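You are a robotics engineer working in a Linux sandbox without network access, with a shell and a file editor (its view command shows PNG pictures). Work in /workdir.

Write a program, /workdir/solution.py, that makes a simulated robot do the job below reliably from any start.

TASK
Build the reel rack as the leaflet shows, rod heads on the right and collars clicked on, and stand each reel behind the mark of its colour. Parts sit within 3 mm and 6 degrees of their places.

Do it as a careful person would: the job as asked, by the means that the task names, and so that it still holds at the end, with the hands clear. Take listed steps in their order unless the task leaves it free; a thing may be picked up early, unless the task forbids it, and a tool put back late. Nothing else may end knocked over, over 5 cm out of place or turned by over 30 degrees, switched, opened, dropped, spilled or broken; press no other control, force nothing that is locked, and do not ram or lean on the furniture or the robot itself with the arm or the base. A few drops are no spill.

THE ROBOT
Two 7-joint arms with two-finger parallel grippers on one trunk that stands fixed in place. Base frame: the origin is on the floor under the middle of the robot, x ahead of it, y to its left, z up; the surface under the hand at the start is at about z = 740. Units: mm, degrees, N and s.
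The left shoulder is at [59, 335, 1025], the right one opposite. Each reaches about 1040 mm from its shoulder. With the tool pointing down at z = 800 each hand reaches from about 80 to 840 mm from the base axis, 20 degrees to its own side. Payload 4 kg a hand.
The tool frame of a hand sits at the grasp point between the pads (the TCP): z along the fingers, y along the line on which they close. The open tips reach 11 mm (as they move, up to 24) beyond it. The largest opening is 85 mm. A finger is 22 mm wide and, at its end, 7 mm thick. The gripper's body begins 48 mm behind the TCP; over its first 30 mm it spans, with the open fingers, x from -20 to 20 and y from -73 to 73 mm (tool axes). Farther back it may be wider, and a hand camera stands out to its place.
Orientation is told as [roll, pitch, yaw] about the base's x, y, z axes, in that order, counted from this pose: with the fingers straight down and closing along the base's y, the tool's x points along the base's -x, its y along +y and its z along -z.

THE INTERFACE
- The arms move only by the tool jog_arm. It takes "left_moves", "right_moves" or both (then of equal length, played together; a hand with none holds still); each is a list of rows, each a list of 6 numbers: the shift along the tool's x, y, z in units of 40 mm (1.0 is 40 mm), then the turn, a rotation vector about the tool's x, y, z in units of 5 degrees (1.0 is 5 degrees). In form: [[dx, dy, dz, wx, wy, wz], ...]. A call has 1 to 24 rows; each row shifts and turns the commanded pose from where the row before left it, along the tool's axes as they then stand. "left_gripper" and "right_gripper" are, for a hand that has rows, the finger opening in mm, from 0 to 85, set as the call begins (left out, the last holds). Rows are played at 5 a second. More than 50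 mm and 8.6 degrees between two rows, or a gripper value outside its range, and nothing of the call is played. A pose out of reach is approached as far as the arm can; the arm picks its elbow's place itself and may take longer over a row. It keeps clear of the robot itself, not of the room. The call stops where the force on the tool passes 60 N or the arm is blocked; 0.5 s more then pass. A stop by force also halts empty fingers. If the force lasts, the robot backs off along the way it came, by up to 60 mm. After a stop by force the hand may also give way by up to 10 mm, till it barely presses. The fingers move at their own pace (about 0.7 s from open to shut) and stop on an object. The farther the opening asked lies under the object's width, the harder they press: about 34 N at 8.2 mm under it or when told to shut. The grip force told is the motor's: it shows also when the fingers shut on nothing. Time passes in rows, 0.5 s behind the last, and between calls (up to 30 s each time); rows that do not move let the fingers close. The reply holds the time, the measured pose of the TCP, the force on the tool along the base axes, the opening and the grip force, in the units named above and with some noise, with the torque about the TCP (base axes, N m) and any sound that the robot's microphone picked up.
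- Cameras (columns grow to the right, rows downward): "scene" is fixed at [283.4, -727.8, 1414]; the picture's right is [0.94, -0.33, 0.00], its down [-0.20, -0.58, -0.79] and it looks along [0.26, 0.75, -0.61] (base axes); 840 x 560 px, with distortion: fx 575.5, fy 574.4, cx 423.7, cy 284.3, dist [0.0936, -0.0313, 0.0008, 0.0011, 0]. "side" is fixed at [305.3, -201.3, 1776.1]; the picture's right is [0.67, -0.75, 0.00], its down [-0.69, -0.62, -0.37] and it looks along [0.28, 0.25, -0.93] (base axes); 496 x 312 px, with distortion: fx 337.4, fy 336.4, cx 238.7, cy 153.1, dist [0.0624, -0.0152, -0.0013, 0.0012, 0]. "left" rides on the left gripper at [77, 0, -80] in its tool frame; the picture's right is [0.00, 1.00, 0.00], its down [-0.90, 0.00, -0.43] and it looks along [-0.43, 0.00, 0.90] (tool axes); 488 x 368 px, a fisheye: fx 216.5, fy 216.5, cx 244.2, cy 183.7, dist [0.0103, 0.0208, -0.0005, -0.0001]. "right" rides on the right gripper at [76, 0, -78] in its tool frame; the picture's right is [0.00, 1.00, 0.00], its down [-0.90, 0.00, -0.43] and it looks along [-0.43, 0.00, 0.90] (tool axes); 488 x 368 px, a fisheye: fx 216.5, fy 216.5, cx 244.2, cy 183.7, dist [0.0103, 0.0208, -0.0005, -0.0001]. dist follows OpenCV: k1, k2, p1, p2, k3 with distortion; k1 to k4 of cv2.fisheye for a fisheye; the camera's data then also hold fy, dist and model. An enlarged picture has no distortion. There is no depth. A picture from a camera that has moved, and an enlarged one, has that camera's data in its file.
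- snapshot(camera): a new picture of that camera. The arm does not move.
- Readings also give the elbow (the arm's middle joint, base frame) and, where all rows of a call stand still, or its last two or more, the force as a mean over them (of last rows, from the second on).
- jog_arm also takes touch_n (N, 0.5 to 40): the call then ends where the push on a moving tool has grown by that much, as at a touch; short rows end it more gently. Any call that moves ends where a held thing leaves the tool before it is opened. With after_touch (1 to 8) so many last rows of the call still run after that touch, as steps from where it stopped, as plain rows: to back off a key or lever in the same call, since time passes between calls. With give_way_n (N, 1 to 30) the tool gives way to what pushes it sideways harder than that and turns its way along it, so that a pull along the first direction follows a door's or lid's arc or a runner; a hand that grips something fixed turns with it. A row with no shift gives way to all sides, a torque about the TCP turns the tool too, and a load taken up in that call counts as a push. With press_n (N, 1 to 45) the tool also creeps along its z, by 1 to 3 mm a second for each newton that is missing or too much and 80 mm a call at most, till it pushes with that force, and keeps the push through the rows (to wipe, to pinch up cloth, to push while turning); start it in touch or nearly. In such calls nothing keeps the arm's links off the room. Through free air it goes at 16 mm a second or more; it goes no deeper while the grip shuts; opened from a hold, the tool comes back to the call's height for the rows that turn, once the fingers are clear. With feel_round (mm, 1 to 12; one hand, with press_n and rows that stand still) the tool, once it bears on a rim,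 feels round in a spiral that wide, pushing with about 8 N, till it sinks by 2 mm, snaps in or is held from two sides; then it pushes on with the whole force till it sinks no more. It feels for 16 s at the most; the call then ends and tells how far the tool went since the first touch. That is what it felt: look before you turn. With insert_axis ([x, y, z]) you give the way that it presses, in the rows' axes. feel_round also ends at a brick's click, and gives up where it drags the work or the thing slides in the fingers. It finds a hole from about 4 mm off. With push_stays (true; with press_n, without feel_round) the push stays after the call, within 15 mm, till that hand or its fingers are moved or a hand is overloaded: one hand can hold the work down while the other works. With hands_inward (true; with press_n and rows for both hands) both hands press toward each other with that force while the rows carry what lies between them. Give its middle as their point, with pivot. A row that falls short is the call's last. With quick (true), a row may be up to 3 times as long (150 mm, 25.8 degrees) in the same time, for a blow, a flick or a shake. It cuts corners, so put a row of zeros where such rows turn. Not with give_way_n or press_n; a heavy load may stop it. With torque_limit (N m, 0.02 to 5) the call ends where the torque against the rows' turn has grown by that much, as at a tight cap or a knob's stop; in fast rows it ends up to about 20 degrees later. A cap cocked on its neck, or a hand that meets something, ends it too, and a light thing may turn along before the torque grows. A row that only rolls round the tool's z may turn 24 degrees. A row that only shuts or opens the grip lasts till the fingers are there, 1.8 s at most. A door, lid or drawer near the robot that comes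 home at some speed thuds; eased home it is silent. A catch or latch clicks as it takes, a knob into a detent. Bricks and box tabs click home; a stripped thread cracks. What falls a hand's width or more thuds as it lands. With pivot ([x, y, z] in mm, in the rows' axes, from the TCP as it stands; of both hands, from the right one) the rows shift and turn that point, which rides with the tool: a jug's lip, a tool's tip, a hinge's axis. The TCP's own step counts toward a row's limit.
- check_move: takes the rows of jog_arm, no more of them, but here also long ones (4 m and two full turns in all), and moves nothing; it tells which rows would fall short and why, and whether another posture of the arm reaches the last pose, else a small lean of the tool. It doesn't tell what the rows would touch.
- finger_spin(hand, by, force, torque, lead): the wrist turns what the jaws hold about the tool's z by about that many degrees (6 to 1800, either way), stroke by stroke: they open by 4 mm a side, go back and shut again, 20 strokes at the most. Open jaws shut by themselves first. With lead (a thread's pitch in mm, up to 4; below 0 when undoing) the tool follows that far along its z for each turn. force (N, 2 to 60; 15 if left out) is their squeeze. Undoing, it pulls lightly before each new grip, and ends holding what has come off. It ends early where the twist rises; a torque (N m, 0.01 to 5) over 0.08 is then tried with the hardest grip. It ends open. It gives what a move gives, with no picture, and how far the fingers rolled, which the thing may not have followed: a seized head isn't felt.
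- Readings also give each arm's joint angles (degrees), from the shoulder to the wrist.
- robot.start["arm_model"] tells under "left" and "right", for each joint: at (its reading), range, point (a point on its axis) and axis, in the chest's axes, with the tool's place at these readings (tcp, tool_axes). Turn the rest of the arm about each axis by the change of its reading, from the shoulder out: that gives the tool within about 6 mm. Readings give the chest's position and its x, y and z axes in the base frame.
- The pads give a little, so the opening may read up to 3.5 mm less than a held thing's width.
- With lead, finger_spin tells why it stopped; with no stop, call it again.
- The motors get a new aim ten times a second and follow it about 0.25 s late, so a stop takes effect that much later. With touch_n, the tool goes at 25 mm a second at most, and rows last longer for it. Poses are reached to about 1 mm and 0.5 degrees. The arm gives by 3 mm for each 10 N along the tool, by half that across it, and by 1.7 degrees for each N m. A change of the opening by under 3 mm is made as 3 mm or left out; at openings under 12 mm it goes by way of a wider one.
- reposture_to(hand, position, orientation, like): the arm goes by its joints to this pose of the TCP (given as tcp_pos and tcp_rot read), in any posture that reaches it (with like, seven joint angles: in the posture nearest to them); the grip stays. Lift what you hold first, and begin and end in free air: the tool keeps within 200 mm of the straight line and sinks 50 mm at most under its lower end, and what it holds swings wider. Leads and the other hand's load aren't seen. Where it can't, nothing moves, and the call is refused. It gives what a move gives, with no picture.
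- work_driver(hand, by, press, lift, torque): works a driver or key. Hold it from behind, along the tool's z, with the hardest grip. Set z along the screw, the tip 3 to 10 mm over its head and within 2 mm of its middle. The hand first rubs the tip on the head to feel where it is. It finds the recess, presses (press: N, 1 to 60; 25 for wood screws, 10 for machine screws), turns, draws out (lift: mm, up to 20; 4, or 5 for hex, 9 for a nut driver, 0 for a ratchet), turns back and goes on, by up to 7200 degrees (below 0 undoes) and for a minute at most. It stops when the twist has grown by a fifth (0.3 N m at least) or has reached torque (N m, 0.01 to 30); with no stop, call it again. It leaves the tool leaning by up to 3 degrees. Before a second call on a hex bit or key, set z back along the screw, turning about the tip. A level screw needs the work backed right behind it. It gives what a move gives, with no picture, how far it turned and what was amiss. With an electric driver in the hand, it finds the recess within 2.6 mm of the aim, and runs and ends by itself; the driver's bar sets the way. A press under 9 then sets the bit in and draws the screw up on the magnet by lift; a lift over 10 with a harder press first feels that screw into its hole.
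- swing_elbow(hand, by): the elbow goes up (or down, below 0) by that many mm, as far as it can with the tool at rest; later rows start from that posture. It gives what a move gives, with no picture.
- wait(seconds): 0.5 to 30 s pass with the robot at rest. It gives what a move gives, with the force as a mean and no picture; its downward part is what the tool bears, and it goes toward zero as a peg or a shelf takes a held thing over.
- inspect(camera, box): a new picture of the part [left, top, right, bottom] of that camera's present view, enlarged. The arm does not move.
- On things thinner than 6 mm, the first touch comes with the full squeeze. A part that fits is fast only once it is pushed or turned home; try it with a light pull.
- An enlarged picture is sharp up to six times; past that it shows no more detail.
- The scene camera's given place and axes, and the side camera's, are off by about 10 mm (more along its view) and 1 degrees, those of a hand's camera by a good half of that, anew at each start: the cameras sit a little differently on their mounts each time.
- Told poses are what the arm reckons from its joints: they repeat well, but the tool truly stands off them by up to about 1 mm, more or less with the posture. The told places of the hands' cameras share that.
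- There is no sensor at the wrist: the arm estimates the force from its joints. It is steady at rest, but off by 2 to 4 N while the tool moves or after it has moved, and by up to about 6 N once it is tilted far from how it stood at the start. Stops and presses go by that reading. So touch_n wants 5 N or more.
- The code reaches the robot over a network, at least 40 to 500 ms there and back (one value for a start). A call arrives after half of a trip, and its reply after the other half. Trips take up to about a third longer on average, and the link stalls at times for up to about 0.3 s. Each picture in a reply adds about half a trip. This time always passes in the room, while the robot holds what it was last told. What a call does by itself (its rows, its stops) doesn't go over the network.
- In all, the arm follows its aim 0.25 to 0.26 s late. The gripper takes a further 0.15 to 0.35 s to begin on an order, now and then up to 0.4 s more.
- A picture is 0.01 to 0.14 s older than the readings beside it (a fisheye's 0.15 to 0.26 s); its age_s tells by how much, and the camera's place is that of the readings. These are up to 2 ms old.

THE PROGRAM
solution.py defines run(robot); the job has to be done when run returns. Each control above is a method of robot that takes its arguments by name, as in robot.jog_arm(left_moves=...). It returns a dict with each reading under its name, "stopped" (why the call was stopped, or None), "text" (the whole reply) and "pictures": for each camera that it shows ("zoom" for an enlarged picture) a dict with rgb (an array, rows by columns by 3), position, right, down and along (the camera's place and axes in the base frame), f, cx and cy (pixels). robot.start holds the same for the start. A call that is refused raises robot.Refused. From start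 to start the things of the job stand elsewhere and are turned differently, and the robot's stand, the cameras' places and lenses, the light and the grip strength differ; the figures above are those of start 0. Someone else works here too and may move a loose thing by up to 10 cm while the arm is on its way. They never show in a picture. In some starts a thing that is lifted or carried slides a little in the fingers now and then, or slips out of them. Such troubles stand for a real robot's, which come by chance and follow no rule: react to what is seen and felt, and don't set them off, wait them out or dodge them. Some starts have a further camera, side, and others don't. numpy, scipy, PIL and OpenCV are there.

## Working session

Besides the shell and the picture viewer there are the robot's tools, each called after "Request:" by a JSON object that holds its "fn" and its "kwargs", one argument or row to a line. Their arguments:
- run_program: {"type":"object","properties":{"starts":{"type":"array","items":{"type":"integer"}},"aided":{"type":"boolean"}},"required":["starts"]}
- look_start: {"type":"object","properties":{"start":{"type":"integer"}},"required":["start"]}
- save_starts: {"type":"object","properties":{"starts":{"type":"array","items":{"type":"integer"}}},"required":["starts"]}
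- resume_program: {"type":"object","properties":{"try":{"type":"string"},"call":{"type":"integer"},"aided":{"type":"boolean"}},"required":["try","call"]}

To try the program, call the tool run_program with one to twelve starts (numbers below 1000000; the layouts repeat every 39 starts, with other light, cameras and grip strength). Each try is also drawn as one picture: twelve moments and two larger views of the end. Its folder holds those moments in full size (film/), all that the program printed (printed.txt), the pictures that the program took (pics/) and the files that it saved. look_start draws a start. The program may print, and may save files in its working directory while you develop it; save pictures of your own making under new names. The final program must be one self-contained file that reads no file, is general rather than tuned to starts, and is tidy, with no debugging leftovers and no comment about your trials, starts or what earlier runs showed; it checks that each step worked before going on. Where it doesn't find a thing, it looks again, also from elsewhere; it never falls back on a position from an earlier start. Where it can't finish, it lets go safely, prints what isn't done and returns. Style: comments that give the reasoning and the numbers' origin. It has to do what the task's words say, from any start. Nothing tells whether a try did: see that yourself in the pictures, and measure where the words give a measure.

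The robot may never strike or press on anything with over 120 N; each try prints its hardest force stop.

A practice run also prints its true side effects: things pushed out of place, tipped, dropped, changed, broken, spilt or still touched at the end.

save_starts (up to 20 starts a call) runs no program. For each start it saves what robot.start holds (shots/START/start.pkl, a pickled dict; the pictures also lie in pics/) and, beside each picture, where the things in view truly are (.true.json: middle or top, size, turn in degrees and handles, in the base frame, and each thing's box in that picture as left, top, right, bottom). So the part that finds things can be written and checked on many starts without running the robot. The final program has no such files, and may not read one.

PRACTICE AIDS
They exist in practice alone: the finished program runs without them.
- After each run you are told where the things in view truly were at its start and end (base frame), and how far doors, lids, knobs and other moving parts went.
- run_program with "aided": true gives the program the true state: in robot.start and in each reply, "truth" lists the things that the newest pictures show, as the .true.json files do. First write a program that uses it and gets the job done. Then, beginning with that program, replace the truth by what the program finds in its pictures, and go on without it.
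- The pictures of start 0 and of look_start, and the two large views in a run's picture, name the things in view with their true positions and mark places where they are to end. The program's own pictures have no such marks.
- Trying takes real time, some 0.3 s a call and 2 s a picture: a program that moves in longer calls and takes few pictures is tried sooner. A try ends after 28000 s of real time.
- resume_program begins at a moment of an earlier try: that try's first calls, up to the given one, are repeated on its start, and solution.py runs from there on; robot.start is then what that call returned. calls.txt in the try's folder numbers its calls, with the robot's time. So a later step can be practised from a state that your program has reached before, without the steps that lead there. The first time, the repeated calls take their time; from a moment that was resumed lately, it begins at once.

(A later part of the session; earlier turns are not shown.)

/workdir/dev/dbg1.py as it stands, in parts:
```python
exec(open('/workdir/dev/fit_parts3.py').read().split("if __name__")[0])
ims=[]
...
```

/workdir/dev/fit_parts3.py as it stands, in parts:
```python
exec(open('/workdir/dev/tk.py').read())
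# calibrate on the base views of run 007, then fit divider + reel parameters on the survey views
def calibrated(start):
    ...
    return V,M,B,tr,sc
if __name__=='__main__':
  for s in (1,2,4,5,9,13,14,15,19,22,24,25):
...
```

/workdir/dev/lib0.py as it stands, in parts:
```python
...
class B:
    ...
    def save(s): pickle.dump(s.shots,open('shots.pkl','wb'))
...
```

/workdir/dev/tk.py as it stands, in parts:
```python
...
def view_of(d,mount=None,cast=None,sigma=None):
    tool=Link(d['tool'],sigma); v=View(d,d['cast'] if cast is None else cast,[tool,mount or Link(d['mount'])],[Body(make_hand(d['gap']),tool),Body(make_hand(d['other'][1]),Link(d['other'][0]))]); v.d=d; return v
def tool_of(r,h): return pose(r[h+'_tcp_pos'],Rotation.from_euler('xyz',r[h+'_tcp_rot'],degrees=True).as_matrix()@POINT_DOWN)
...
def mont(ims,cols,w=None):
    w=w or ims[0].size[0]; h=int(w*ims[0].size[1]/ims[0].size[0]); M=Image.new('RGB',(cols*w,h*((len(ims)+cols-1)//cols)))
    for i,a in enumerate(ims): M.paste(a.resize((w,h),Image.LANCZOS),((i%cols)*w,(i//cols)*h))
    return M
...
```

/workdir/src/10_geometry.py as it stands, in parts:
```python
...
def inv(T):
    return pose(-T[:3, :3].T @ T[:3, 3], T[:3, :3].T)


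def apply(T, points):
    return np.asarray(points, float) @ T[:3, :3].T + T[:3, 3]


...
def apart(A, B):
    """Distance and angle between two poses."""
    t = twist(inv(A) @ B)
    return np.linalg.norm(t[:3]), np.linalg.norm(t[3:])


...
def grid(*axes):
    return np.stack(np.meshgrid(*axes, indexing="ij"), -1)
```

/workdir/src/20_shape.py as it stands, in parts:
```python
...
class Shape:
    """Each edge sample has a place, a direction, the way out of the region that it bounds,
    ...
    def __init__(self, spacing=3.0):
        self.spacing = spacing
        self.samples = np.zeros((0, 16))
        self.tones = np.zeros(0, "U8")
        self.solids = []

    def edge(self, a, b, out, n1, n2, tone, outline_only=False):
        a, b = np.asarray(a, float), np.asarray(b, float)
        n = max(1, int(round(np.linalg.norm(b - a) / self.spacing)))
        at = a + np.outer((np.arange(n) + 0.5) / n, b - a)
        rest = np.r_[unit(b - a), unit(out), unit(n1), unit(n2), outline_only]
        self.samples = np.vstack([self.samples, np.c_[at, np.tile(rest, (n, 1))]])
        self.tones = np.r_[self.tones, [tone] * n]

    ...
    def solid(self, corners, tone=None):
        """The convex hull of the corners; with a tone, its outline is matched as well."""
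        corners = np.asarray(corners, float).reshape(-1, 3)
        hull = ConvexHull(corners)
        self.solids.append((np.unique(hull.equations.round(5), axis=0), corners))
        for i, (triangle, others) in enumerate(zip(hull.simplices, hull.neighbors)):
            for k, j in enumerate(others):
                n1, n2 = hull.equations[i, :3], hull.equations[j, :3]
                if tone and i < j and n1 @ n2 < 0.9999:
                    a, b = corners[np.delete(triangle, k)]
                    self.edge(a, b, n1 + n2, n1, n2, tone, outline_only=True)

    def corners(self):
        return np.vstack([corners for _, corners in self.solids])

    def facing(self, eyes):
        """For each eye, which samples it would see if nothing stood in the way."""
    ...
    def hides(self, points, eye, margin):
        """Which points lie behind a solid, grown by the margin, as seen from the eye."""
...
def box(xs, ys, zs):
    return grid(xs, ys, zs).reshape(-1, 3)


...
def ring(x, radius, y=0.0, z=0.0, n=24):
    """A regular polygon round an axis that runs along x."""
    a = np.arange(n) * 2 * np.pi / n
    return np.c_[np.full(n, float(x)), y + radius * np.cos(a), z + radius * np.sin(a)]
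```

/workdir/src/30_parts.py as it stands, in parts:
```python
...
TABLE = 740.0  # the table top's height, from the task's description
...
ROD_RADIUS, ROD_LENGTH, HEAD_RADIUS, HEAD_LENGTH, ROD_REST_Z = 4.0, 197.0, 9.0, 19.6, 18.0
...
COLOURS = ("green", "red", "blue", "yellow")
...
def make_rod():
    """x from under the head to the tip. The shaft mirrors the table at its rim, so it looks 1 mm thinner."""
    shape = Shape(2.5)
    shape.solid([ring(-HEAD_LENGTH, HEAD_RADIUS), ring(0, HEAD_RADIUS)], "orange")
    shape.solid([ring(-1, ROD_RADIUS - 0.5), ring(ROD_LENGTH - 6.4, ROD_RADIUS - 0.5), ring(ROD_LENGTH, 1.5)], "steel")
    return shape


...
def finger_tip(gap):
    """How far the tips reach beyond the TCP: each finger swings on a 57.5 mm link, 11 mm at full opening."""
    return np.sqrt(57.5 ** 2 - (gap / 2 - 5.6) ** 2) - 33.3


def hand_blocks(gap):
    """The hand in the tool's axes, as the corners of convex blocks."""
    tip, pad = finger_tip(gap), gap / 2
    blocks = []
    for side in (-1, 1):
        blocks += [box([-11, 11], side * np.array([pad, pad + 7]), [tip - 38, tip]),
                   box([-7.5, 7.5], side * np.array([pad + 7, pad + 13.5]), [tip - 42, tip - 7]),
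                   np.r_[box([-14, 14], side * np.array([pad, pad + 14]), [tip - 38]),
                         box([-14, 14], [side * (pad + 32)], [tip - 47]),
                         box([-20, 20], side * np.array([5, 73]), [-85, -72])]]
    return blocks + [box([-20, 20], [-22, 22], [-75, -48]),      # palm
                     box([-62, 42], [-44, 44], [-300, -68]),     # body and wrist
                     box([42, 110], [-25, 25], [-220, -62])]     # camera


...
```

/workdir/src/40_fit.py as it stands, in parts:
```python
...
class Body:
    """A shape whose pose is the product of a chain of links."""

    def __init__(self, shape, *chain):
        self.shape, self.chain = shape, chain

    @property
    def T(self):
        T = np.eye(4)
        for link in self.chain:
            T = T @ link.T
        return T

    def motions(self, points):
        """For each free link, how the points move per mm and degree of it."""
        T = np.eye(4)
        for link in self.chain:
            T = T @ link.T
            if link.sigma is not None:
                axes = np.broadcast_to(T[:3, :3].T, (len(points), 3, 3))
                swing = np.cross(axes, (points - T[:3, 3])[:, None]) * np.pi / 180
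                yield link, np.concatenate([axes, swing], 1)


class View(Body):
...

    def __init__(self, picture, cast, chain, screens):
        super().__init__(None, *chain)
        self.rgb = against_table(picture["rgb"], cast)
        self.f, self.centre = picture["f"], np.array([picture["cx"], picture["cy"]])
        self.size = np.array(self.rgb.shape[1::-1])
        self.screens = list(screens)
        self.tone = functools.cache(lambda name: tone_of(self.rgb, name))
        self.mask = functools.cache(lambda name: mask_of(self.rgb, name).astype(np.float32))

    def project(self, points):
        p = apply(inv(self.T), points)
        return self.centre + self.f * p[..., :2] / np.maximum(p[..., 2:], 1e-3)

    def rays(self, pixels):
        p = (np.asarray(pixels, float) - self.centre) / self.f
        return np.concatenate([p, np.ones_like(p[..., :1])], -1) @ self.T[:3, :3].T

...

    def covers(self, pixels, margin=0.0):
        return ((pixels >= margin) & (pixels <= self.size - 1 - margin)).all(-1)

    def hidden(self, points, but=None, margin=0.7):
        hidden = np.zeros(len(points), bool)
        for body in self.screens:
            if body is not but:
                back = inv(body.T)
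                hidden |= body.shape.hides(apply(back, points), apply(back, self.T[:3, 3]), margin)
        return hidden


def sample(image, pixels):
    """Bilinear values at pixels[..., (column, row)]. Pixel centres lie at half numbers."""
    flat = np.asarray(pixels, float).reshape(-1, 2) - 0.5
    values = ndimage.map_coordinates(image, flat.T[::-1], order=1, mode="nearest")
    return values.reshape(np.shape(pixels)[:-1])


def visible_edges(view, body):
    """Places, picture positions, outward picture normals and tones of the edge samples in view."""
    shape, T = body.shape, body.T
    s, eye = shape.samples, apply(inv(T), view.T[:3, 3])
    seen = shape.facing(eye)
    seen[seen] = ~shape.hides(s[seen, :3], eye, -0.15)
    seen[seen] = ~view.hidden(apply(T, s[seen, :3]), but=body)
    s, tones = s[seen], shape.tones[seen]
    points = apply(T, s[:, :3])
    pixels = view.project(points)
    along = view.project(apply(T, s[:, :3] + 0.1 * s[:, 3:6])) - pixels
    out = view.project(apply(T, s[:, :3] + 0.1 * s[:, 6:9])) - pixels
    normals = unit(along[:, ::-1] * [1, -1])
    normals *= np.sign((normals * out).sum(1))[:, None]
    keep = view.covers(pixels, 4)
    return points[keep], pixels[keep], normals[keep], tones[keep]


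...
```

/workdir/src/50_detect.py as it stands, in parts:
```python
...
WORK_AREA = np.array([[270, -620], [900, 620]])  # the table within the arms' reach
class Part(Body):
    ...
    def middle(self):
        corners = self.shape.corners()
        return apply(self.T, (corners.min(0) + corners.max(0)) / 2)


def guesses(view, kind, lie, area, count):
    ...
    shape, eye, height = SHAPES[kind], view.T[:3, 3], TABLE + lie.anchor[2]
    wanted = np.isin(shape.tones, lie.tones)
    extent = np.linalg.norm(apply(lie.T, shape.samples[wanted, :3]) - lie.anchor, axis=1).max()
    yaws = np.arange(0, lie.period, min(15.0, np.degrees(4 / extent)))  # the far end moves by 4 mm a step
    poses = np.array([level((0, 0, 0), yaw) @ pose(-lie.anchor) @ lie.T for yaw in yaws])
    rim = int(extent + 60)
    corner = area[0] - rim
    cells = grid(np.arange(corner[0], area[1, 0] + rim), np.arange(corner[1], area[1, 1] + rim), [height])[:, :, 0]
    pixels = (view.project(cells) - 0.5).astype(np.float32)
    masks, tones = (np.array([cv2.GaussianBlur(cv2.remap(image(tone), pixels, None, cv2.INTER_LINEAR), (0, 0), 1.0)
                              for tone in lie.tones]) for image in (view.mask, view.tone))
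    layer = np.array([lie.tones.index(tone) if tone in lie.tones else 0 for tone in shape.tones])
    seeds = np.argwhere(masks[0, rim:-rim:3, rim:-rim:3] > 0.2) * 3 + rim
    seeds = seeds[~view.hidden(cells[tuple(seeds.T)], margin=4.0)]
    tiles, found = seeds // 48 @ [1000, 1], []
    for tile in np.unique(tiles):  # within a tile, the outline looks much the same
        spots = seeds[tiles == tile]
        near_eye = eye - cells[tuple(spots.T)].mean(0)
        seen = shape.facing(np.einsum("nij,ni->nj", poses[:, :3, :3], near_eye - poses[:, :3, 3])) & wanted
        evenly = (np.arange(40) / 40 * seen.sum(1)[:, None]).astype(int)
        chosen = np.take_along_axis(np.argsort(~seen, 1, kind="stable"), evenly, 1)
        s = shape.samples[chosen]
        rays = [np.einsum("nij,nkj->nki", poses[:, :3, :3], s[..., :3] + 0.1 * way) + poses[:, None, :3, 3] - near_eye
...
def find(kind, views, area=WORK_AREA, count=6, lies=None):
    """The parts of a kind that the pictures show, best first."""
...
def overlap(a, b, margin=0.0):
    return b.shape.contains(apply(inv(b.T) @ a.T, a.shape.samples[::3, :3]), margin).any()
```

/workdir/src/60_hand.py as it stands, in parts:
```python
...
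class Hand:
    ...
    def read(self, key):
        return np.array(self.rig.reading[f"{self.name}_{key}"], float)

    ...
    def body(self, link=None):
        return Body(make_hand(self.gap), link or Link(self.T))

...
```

```bash
cd /workdir && python3 - <<'E'
s=open('src/40_fit.py').read()
a=s.index('    def hidden(self'); b=s.index('\n\ndef sample')
s=s[:a]+'''    def hidden(self, points, of):
        """Which points of a body's outline don't show: behind something, or before its own kind."""
        hidden, eye = np.zeros(len(points), bool), self.T[:3, 3]
        for body in self.screens:
            if body is not of:
                back = inv(body.T)
                ends = eye + 3 * (points - eye) if body.shape is of.shape else points
                hidden |= body.shape.hides(apply(back, ends), apply(back, eye), 0.7)
        return hidden

    def silhouette(self, bodies, margin):
        """A mask of the bodies, grown by the margin."""
        mask = np.zeros(self.size[::-1], np.uint8)
        for body in bodies:
            for _, corners in body.shape.solids:
                corners = (apply(body.T, corners)[:, None] + margin * np.r_[np.eye(3), -np.eye(3)]).reshape(-1, 3)
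                corners = corners[apply(inv(self.T), corners)[:, 2] > 10]
                if len(corners):
                    cv2.fillConvexPoly(mask, cv2.convexHull(self.project(corners).astype(np.int32)), 1)
        return mask

    def mapped(self, image, cells, outside=0):
        """The image's values at a grid of places."""
        pixels = (self.project(cells) - 0.5).astype(np.float32)
        return cv2.remap(image.astype(np.float32), pixels, None, cv2.INTER_LINEAR, borderValue=outside)
'''+s[b:]
s=s.replace("but=body","body")
a=s.index('    def rays(self'); b=s.index('    def covers')
s=s[:a]+s[b:]
s=s.replace('''        self.screens = list(screens)
''','''        self.hands, self.screens = list(hands), list(hands)
''').replace("cast, chain, screens):","cast, chain, hands):")
open('src/40_fit.py','w').write(s)
s=open('src/50_detect.py').read()
s=s.replace("but=body","body")
a=s.index('    pixels = (view.project(cells)'); b=s.index('    layer =')
s=s[:a]+'''    masks, tones = (np.array([cv2.GaussianBlur(view.mapped(image(tone), cells), (0, 0), 1.0) for tone in lie.tones])
                    for image in (view.mask, view.tone))
    masks *= 1 - view.mapped(view.silhouette(view.hands, 2.0), cells)
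'''+s[b:]
s=s.replace("    seeds = seeds[~view.hidden(cells[tuple(seeds.T)], margin=4.0)]\n","")
open('src/50_detect.py','w').write(s)
s=open('src/30_parts.py').read()
s=s.replace('''    shape = Shape(2.5)
    shape.solid([ring(-HEAD_LENGTH, HEAD_RADIUS), ring(0, HEAD_RADIUS)], "orange")
    shape.solid([ring(-1, ROD_RADIUS - 0.5), ring(ROD_LENGTH - 6.4, ROD_RADIUS - 0.5), ring(ROD_LENGTH, 1.5)], "steel")''',
'''    shape = Shape(2.0)
    shape.solid([ring(-HEAD_LENGTH, HEAD_RADIUS), ring(0, HEAD_RADIUS)], "orange")
    shape.spacing = 4.0
    shape.solid([ring(x, r, n=12) for x, r in ((-1, 3.6), (ROD_LENGTH - 6.4, 3.6), (ROD_LENGTH, 1.5))], "steel")''').replace("so it looks 1 mm thinner","and looks thinner than 8 mm")
a=s.index('def hand_blocks')
s=s[:a]+'''@functools.cache
def make_hand(gap):
    """The hand in the tool's axes, with its fingers so many whole mm apart."""
    shape, tip, pad = Shape(), finger_tip(gap), gap / 2
    for side in (-1, 1):
        shape.solid(box([-11, 11], side * np.array([pad, pad + 7]), [tip - 38, tip]))
        shape.solid(box([-7.5, 7.5], side * np.array([pad + 7, pad + 13.5]), [tip - 42, tip - 7]))
        shape.solid(np.r_[box([-14, 14], side * np.array([pad, pad + 14]), [tip - 38]),  # knuckle
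                          box([-14, 14], [side * (pad + 32)], [tip - 47]),
                          box([-20, 20], side * np.array([5, 73]), [-85, -72])])
    shape.solid(box([-20, 20], [-22, 22], [-75, -48]))     # palm
    shape.solid(box([-62, 42], [-44, 44], [-300, -68]))    # body and wrist
    return shape


@functools.cache
def hand_points(gap):
    """Points all over the hand and its camera, for checks of clearance."""
    camera = Shape()
    camera.solid(box([42, 110], [-25, 25], [-220, -62]))
    return np.vstack([make_hand(gap).skin, camera.skin])
'''
open('src/30_parts.py','w').write(s)
s=open('src/20_shape.py').read()
s=s.replace('''        self.solids = []
''','''        self.solids = []
        self.skin = np.zeros((0, 3))  # points along all solids' edges and across their faces
''')
s=s.replace('''                if tone and i < j and n1 @ n2 < 0.9999:
                    a, b = corners[np.delete(triangle, k)]
                    self.edge(a, b, n1 + n2, n1, n2, tone, outline_only=True)
''','''                a, b = corners[np.delete(triangle, k)]
                if i < j:
                    skin.append(np.linspace(a, b, 2 + int(np.linalg.norm(b - a) / 6)))
                    if tone and n1 @ n2 < 0.9999:
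                        self.edge(a, b, n1 + n2, n1, n2, tone, outline_only=True)
        self.skin = np.unique(np.vstack(skin).round(2), axis=0)
''').replace('''        for i, (triangle''','''        skin = [self.skin]
        for i, (triangle''')
s=s.replace('''    def corners(self):
        return np.vstack([corners for _, corners in self.solids])

''','')
open('src/20_shape.py','w').write(s)
s=open('src/50_detect.py').read()
s=s.replace('''        corners = self.shape.corners()
        return apply(self.T, (corners.min(0) + corners.max(0)) / 2)''','''        return apply(self.T, (self.shape.skin.min(0) + self.shape.skin.max(0)) / 2)''').replace("a.shape.samples[::3, :3]","a.shape.skin")
open('src/50_detect.py','w').write(s)
s=open('src/40_fit.py').read()
s=s.replace('''    def motions(self''','''    @property
    def points(self):
        return apply(self.T, self.shape.skin)

    def motions(self''')
open('src/40_fit.py','w').write(s)
s=open('src/60_hand.py').read().replace("make_hand(self.gap)","make_hand(round(self.gap))")
open('src/60_hand.py','w').write(s)
t=open('dev/tk.py').read().replace("make_hand(d['gap'])","make_hand(round(d['gap']))").replace("make_hand(d['other'][1])","make_hand(round(d['other'][1]))")
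open('dev/tk.py','w').write(t)
E
cat > src/55_table.py <<'E'


# ----------------------------------------------------------------------------
# What else stands on the table
# ----------------------------------------------------------------------------

MAP_CORNER, MAP_SIZE, MAP_CELL = np.array([200, -720]), np.array([840, 1440]), 4
LOW_CLUTTER = 30.0   # the tote and the rods' rest are no higher
LEAFLET_SLOPE = 2.3  # the leaflets lean back by 25 degrees or more
GOOD_MERIT = {"base": 0.55, "rod": 0.35, "divider": 0.55, "guide": 0.45, "collar": 0.6, **dict.fromkeys(COLOURS, 0.45)}


class Survey:
    """The loose parts that some wide pictures show, and a height map of everything else."""

    def __init__(self, views, kinds, known):
        self.cells = grid(*(np.arange(0, size, MAP_CELL) + low + MAP_CELL / 2
                            for low, size in zip(MAP_CORNER, MAP_SIZE)), [TABLE])[:, :, 0]
        bare = np.any([view.mapped(view.mask("table") * (1 - view.silhouette(view.hands, 2.0)), self.cells) > 0.9
                       for view in views], 0)
        patches, _ = ndimage.label(ndimage.binary_opening(bare, np.ones((2, 2))))
        self.bare = patches == np.bincount(patches[patches > 0], minlength=1).argmax()
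        self.parts = []
        for kind, count in kinds.items():
            found = find(kind, views, count=count + 5)
            self.parts += [part for part in found if self.plausible(part, known)][:count + 8 * (kind == "collar")]
        self.clutter = self.heights(views, known)

    def plausible(self, part, known):
        """Drawings on a leaflet lie far from bare table, and the tote's walls close to a reel."""
        depth = ndimage.distance_transform_edt(~self.bare) * MAP_CELL
        cell = ((part.middle[:2] - MAP_CORNER) // MAP_CELL).astype(int).clip(0, np.array(depth.shape) - 1)
        return (part.merit > GOOD_MERIT[part.kind] and (part.kind in COLOURS + ("base",) or depth[tuple(cell)] < 40)
                and not any(overlap(part, other, 6.0 if other.kind in COLOURS + ("rod",) else 0.0)
                            for other in known + self.parts))

    def heights(self, views, known):
        """What is neither bare table nor a part counts as low clutter at its rim, rising inward like a leaflet."""
        parts = known + [part for part in self.parts if part.kind != "collar" or self.lone(part)]
        behind_part = np.any([view.mapped(view.silhouette(parts, 4.0), self.cells) > 0 for view in views], 0)
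        shown = np.any([view.mapped(view.silhouette(parts + view.hands, 4.0), self.cells, 1) == 0 for view in views], 0)
        clutter = ndimage.binary_opening(~self.bare & (shown | ~behind_part), np.ones((2, 2)))
        tall = clutter & (self.cells[..., 0] > WORK_AREA[0, 0] + 100) & (np.abs(self.cells[..., 1]) < WORK_AREA[1, 1])
        for part in self.parts:
            if part.kind in COLOURS:
                tall &= np.linalg.norm(self.cells[..., :2] - part.middle[:2], axis=-1) > 70  # the tote
        rise = LEAFLET_SLOPE * MAP_CELL * ndimage.distance_transform_edt(tall)
        top = TABLE + clutter * np.maximum(LOW_CLUTTER, np.minimum(rise, 300))
        return top.repeat(MAP_CELL, 0).repeat(MAP_CELL, 1).astype(np.float32)

    def lone(self, part):
        return True


class Relief:
    """The height of the clutter and of some bodies, in cells of 1 mm, widened by a margin."""

    def __init__(self, clutter, bodies, margin):
        top = np.zeros_like(clutter)
        solids = [apply(body.T, corners) for body in bodies for _, corners in body.shape.solids]
        for corners in sorted(solids, key=lambda corners: corners[:, 2].max()):
            outline = ((corners[:, :2] - MAP_CORNER - 0.5)[:, ::-1] * 16).astype(np.int32)
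            cv2.fillConvexPoly(top, cv2.convexHull(outline), corners[:, 2].max(), shift=4)
        self.top = cv2.dilate(np.maximum(top, clutter), np.ones((2 * margin + 1,) * 2, np.uint8))

    def clearance(self, points):
        """How far the lowest of the points is above what lies under it."""
        cells = (points[..., :2] - MAP_CORNER).astype(int).clip(0, MAP_SIZE - 1)
        return (points[..., 2] - self.top[cells[..., 0], cells[..., 1]]).min()
E
cat > dev/test_survey.py <<'E'
exec(open('/workdir/dev/fit_parts3.py').read().split("if __name__")[0])
import time
ims=[]
for s in [int(a) for a in sys.argv[2:]]:
    V,M,B,tr,sc=calibrated(s); V=V[:4]; B.kind='base'
    for m in M.values(): m.sigma=None
    for v in V: v.chain[0].sigma=None
    t0=time.process_time()
    S=Survey(V,{**dict.fromkeys(COLOURS,1),'rod':2,'divider':5,'guide':1,'collar':2},[B])
    bad=[(p.kind,*p.middle[:2].round().astype(int).tolist()) for p in S.parts if min(np.linalg.norm(p.middle-t['centre']) for t in tr if p.kind in t['name'])>8 and not(p.kind=='collar' and p.middle[1]>320)]
    miss=[t['name'] for t in tr if any(k in t['name'] for k in(' reel','steel','divider','guide','collar')) and min(np.linalg.norm(p.middle-t['centre']) for p in S.parts)>8]
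    print(s,'%.1fs'%(time.process_time()-t0),'bad',bad,'miss',miss,'edge',200+4*np.argmax(S.bare[:,100:200].mean(1)>.5))
    c=S.clutter-TABLE; r=Relief(S.clutter*0+TABLE,S.parts+[B],0).top-TABLE
    im=np.dstack([(c>0)*80+c*.58,(r>0)*80+r,S.bare.repeat(4,0).repeat(4,1)*70]).clip(0,255).astype('u1')[::-1,::-1]
    ims.append(Image.fromarray(im))
mont(ims,3,600).save(sys.argv[1])
E
export OMP_NUM_THREADS=1; (python3 dev/test_survey.py tmp/a.png 1 2 4 5 9 13 > tmp/o1 2>&1 & python3 dev/test_survey.py tmp/b.png 14 15 19 22 24 25 > tmp/o2 2>&1; wait); cat tmp/o1 tmp/o2
```

```text
1 16.6s bad [] miss [] edge 248
2 17.7s bad [] miss [] edge 200
4 15.4s bad [] miss [] edge 200
5 16.0s bad [] miss [] edge 248
9 16.5s bad [] miss [] edge 248
13 17.5s bad [] miss [] edge 200
14 16.2s bad [] miss [] edge 248
15 15.1s bad [] miss [] edge 248
19 17.2s bad [] miss [] edge 248
22 17.3s bad [] miss [] edge 200
24 15.9s bad [] miss [] edge 248
25 14.7s bad [] miss [] edge 248
```

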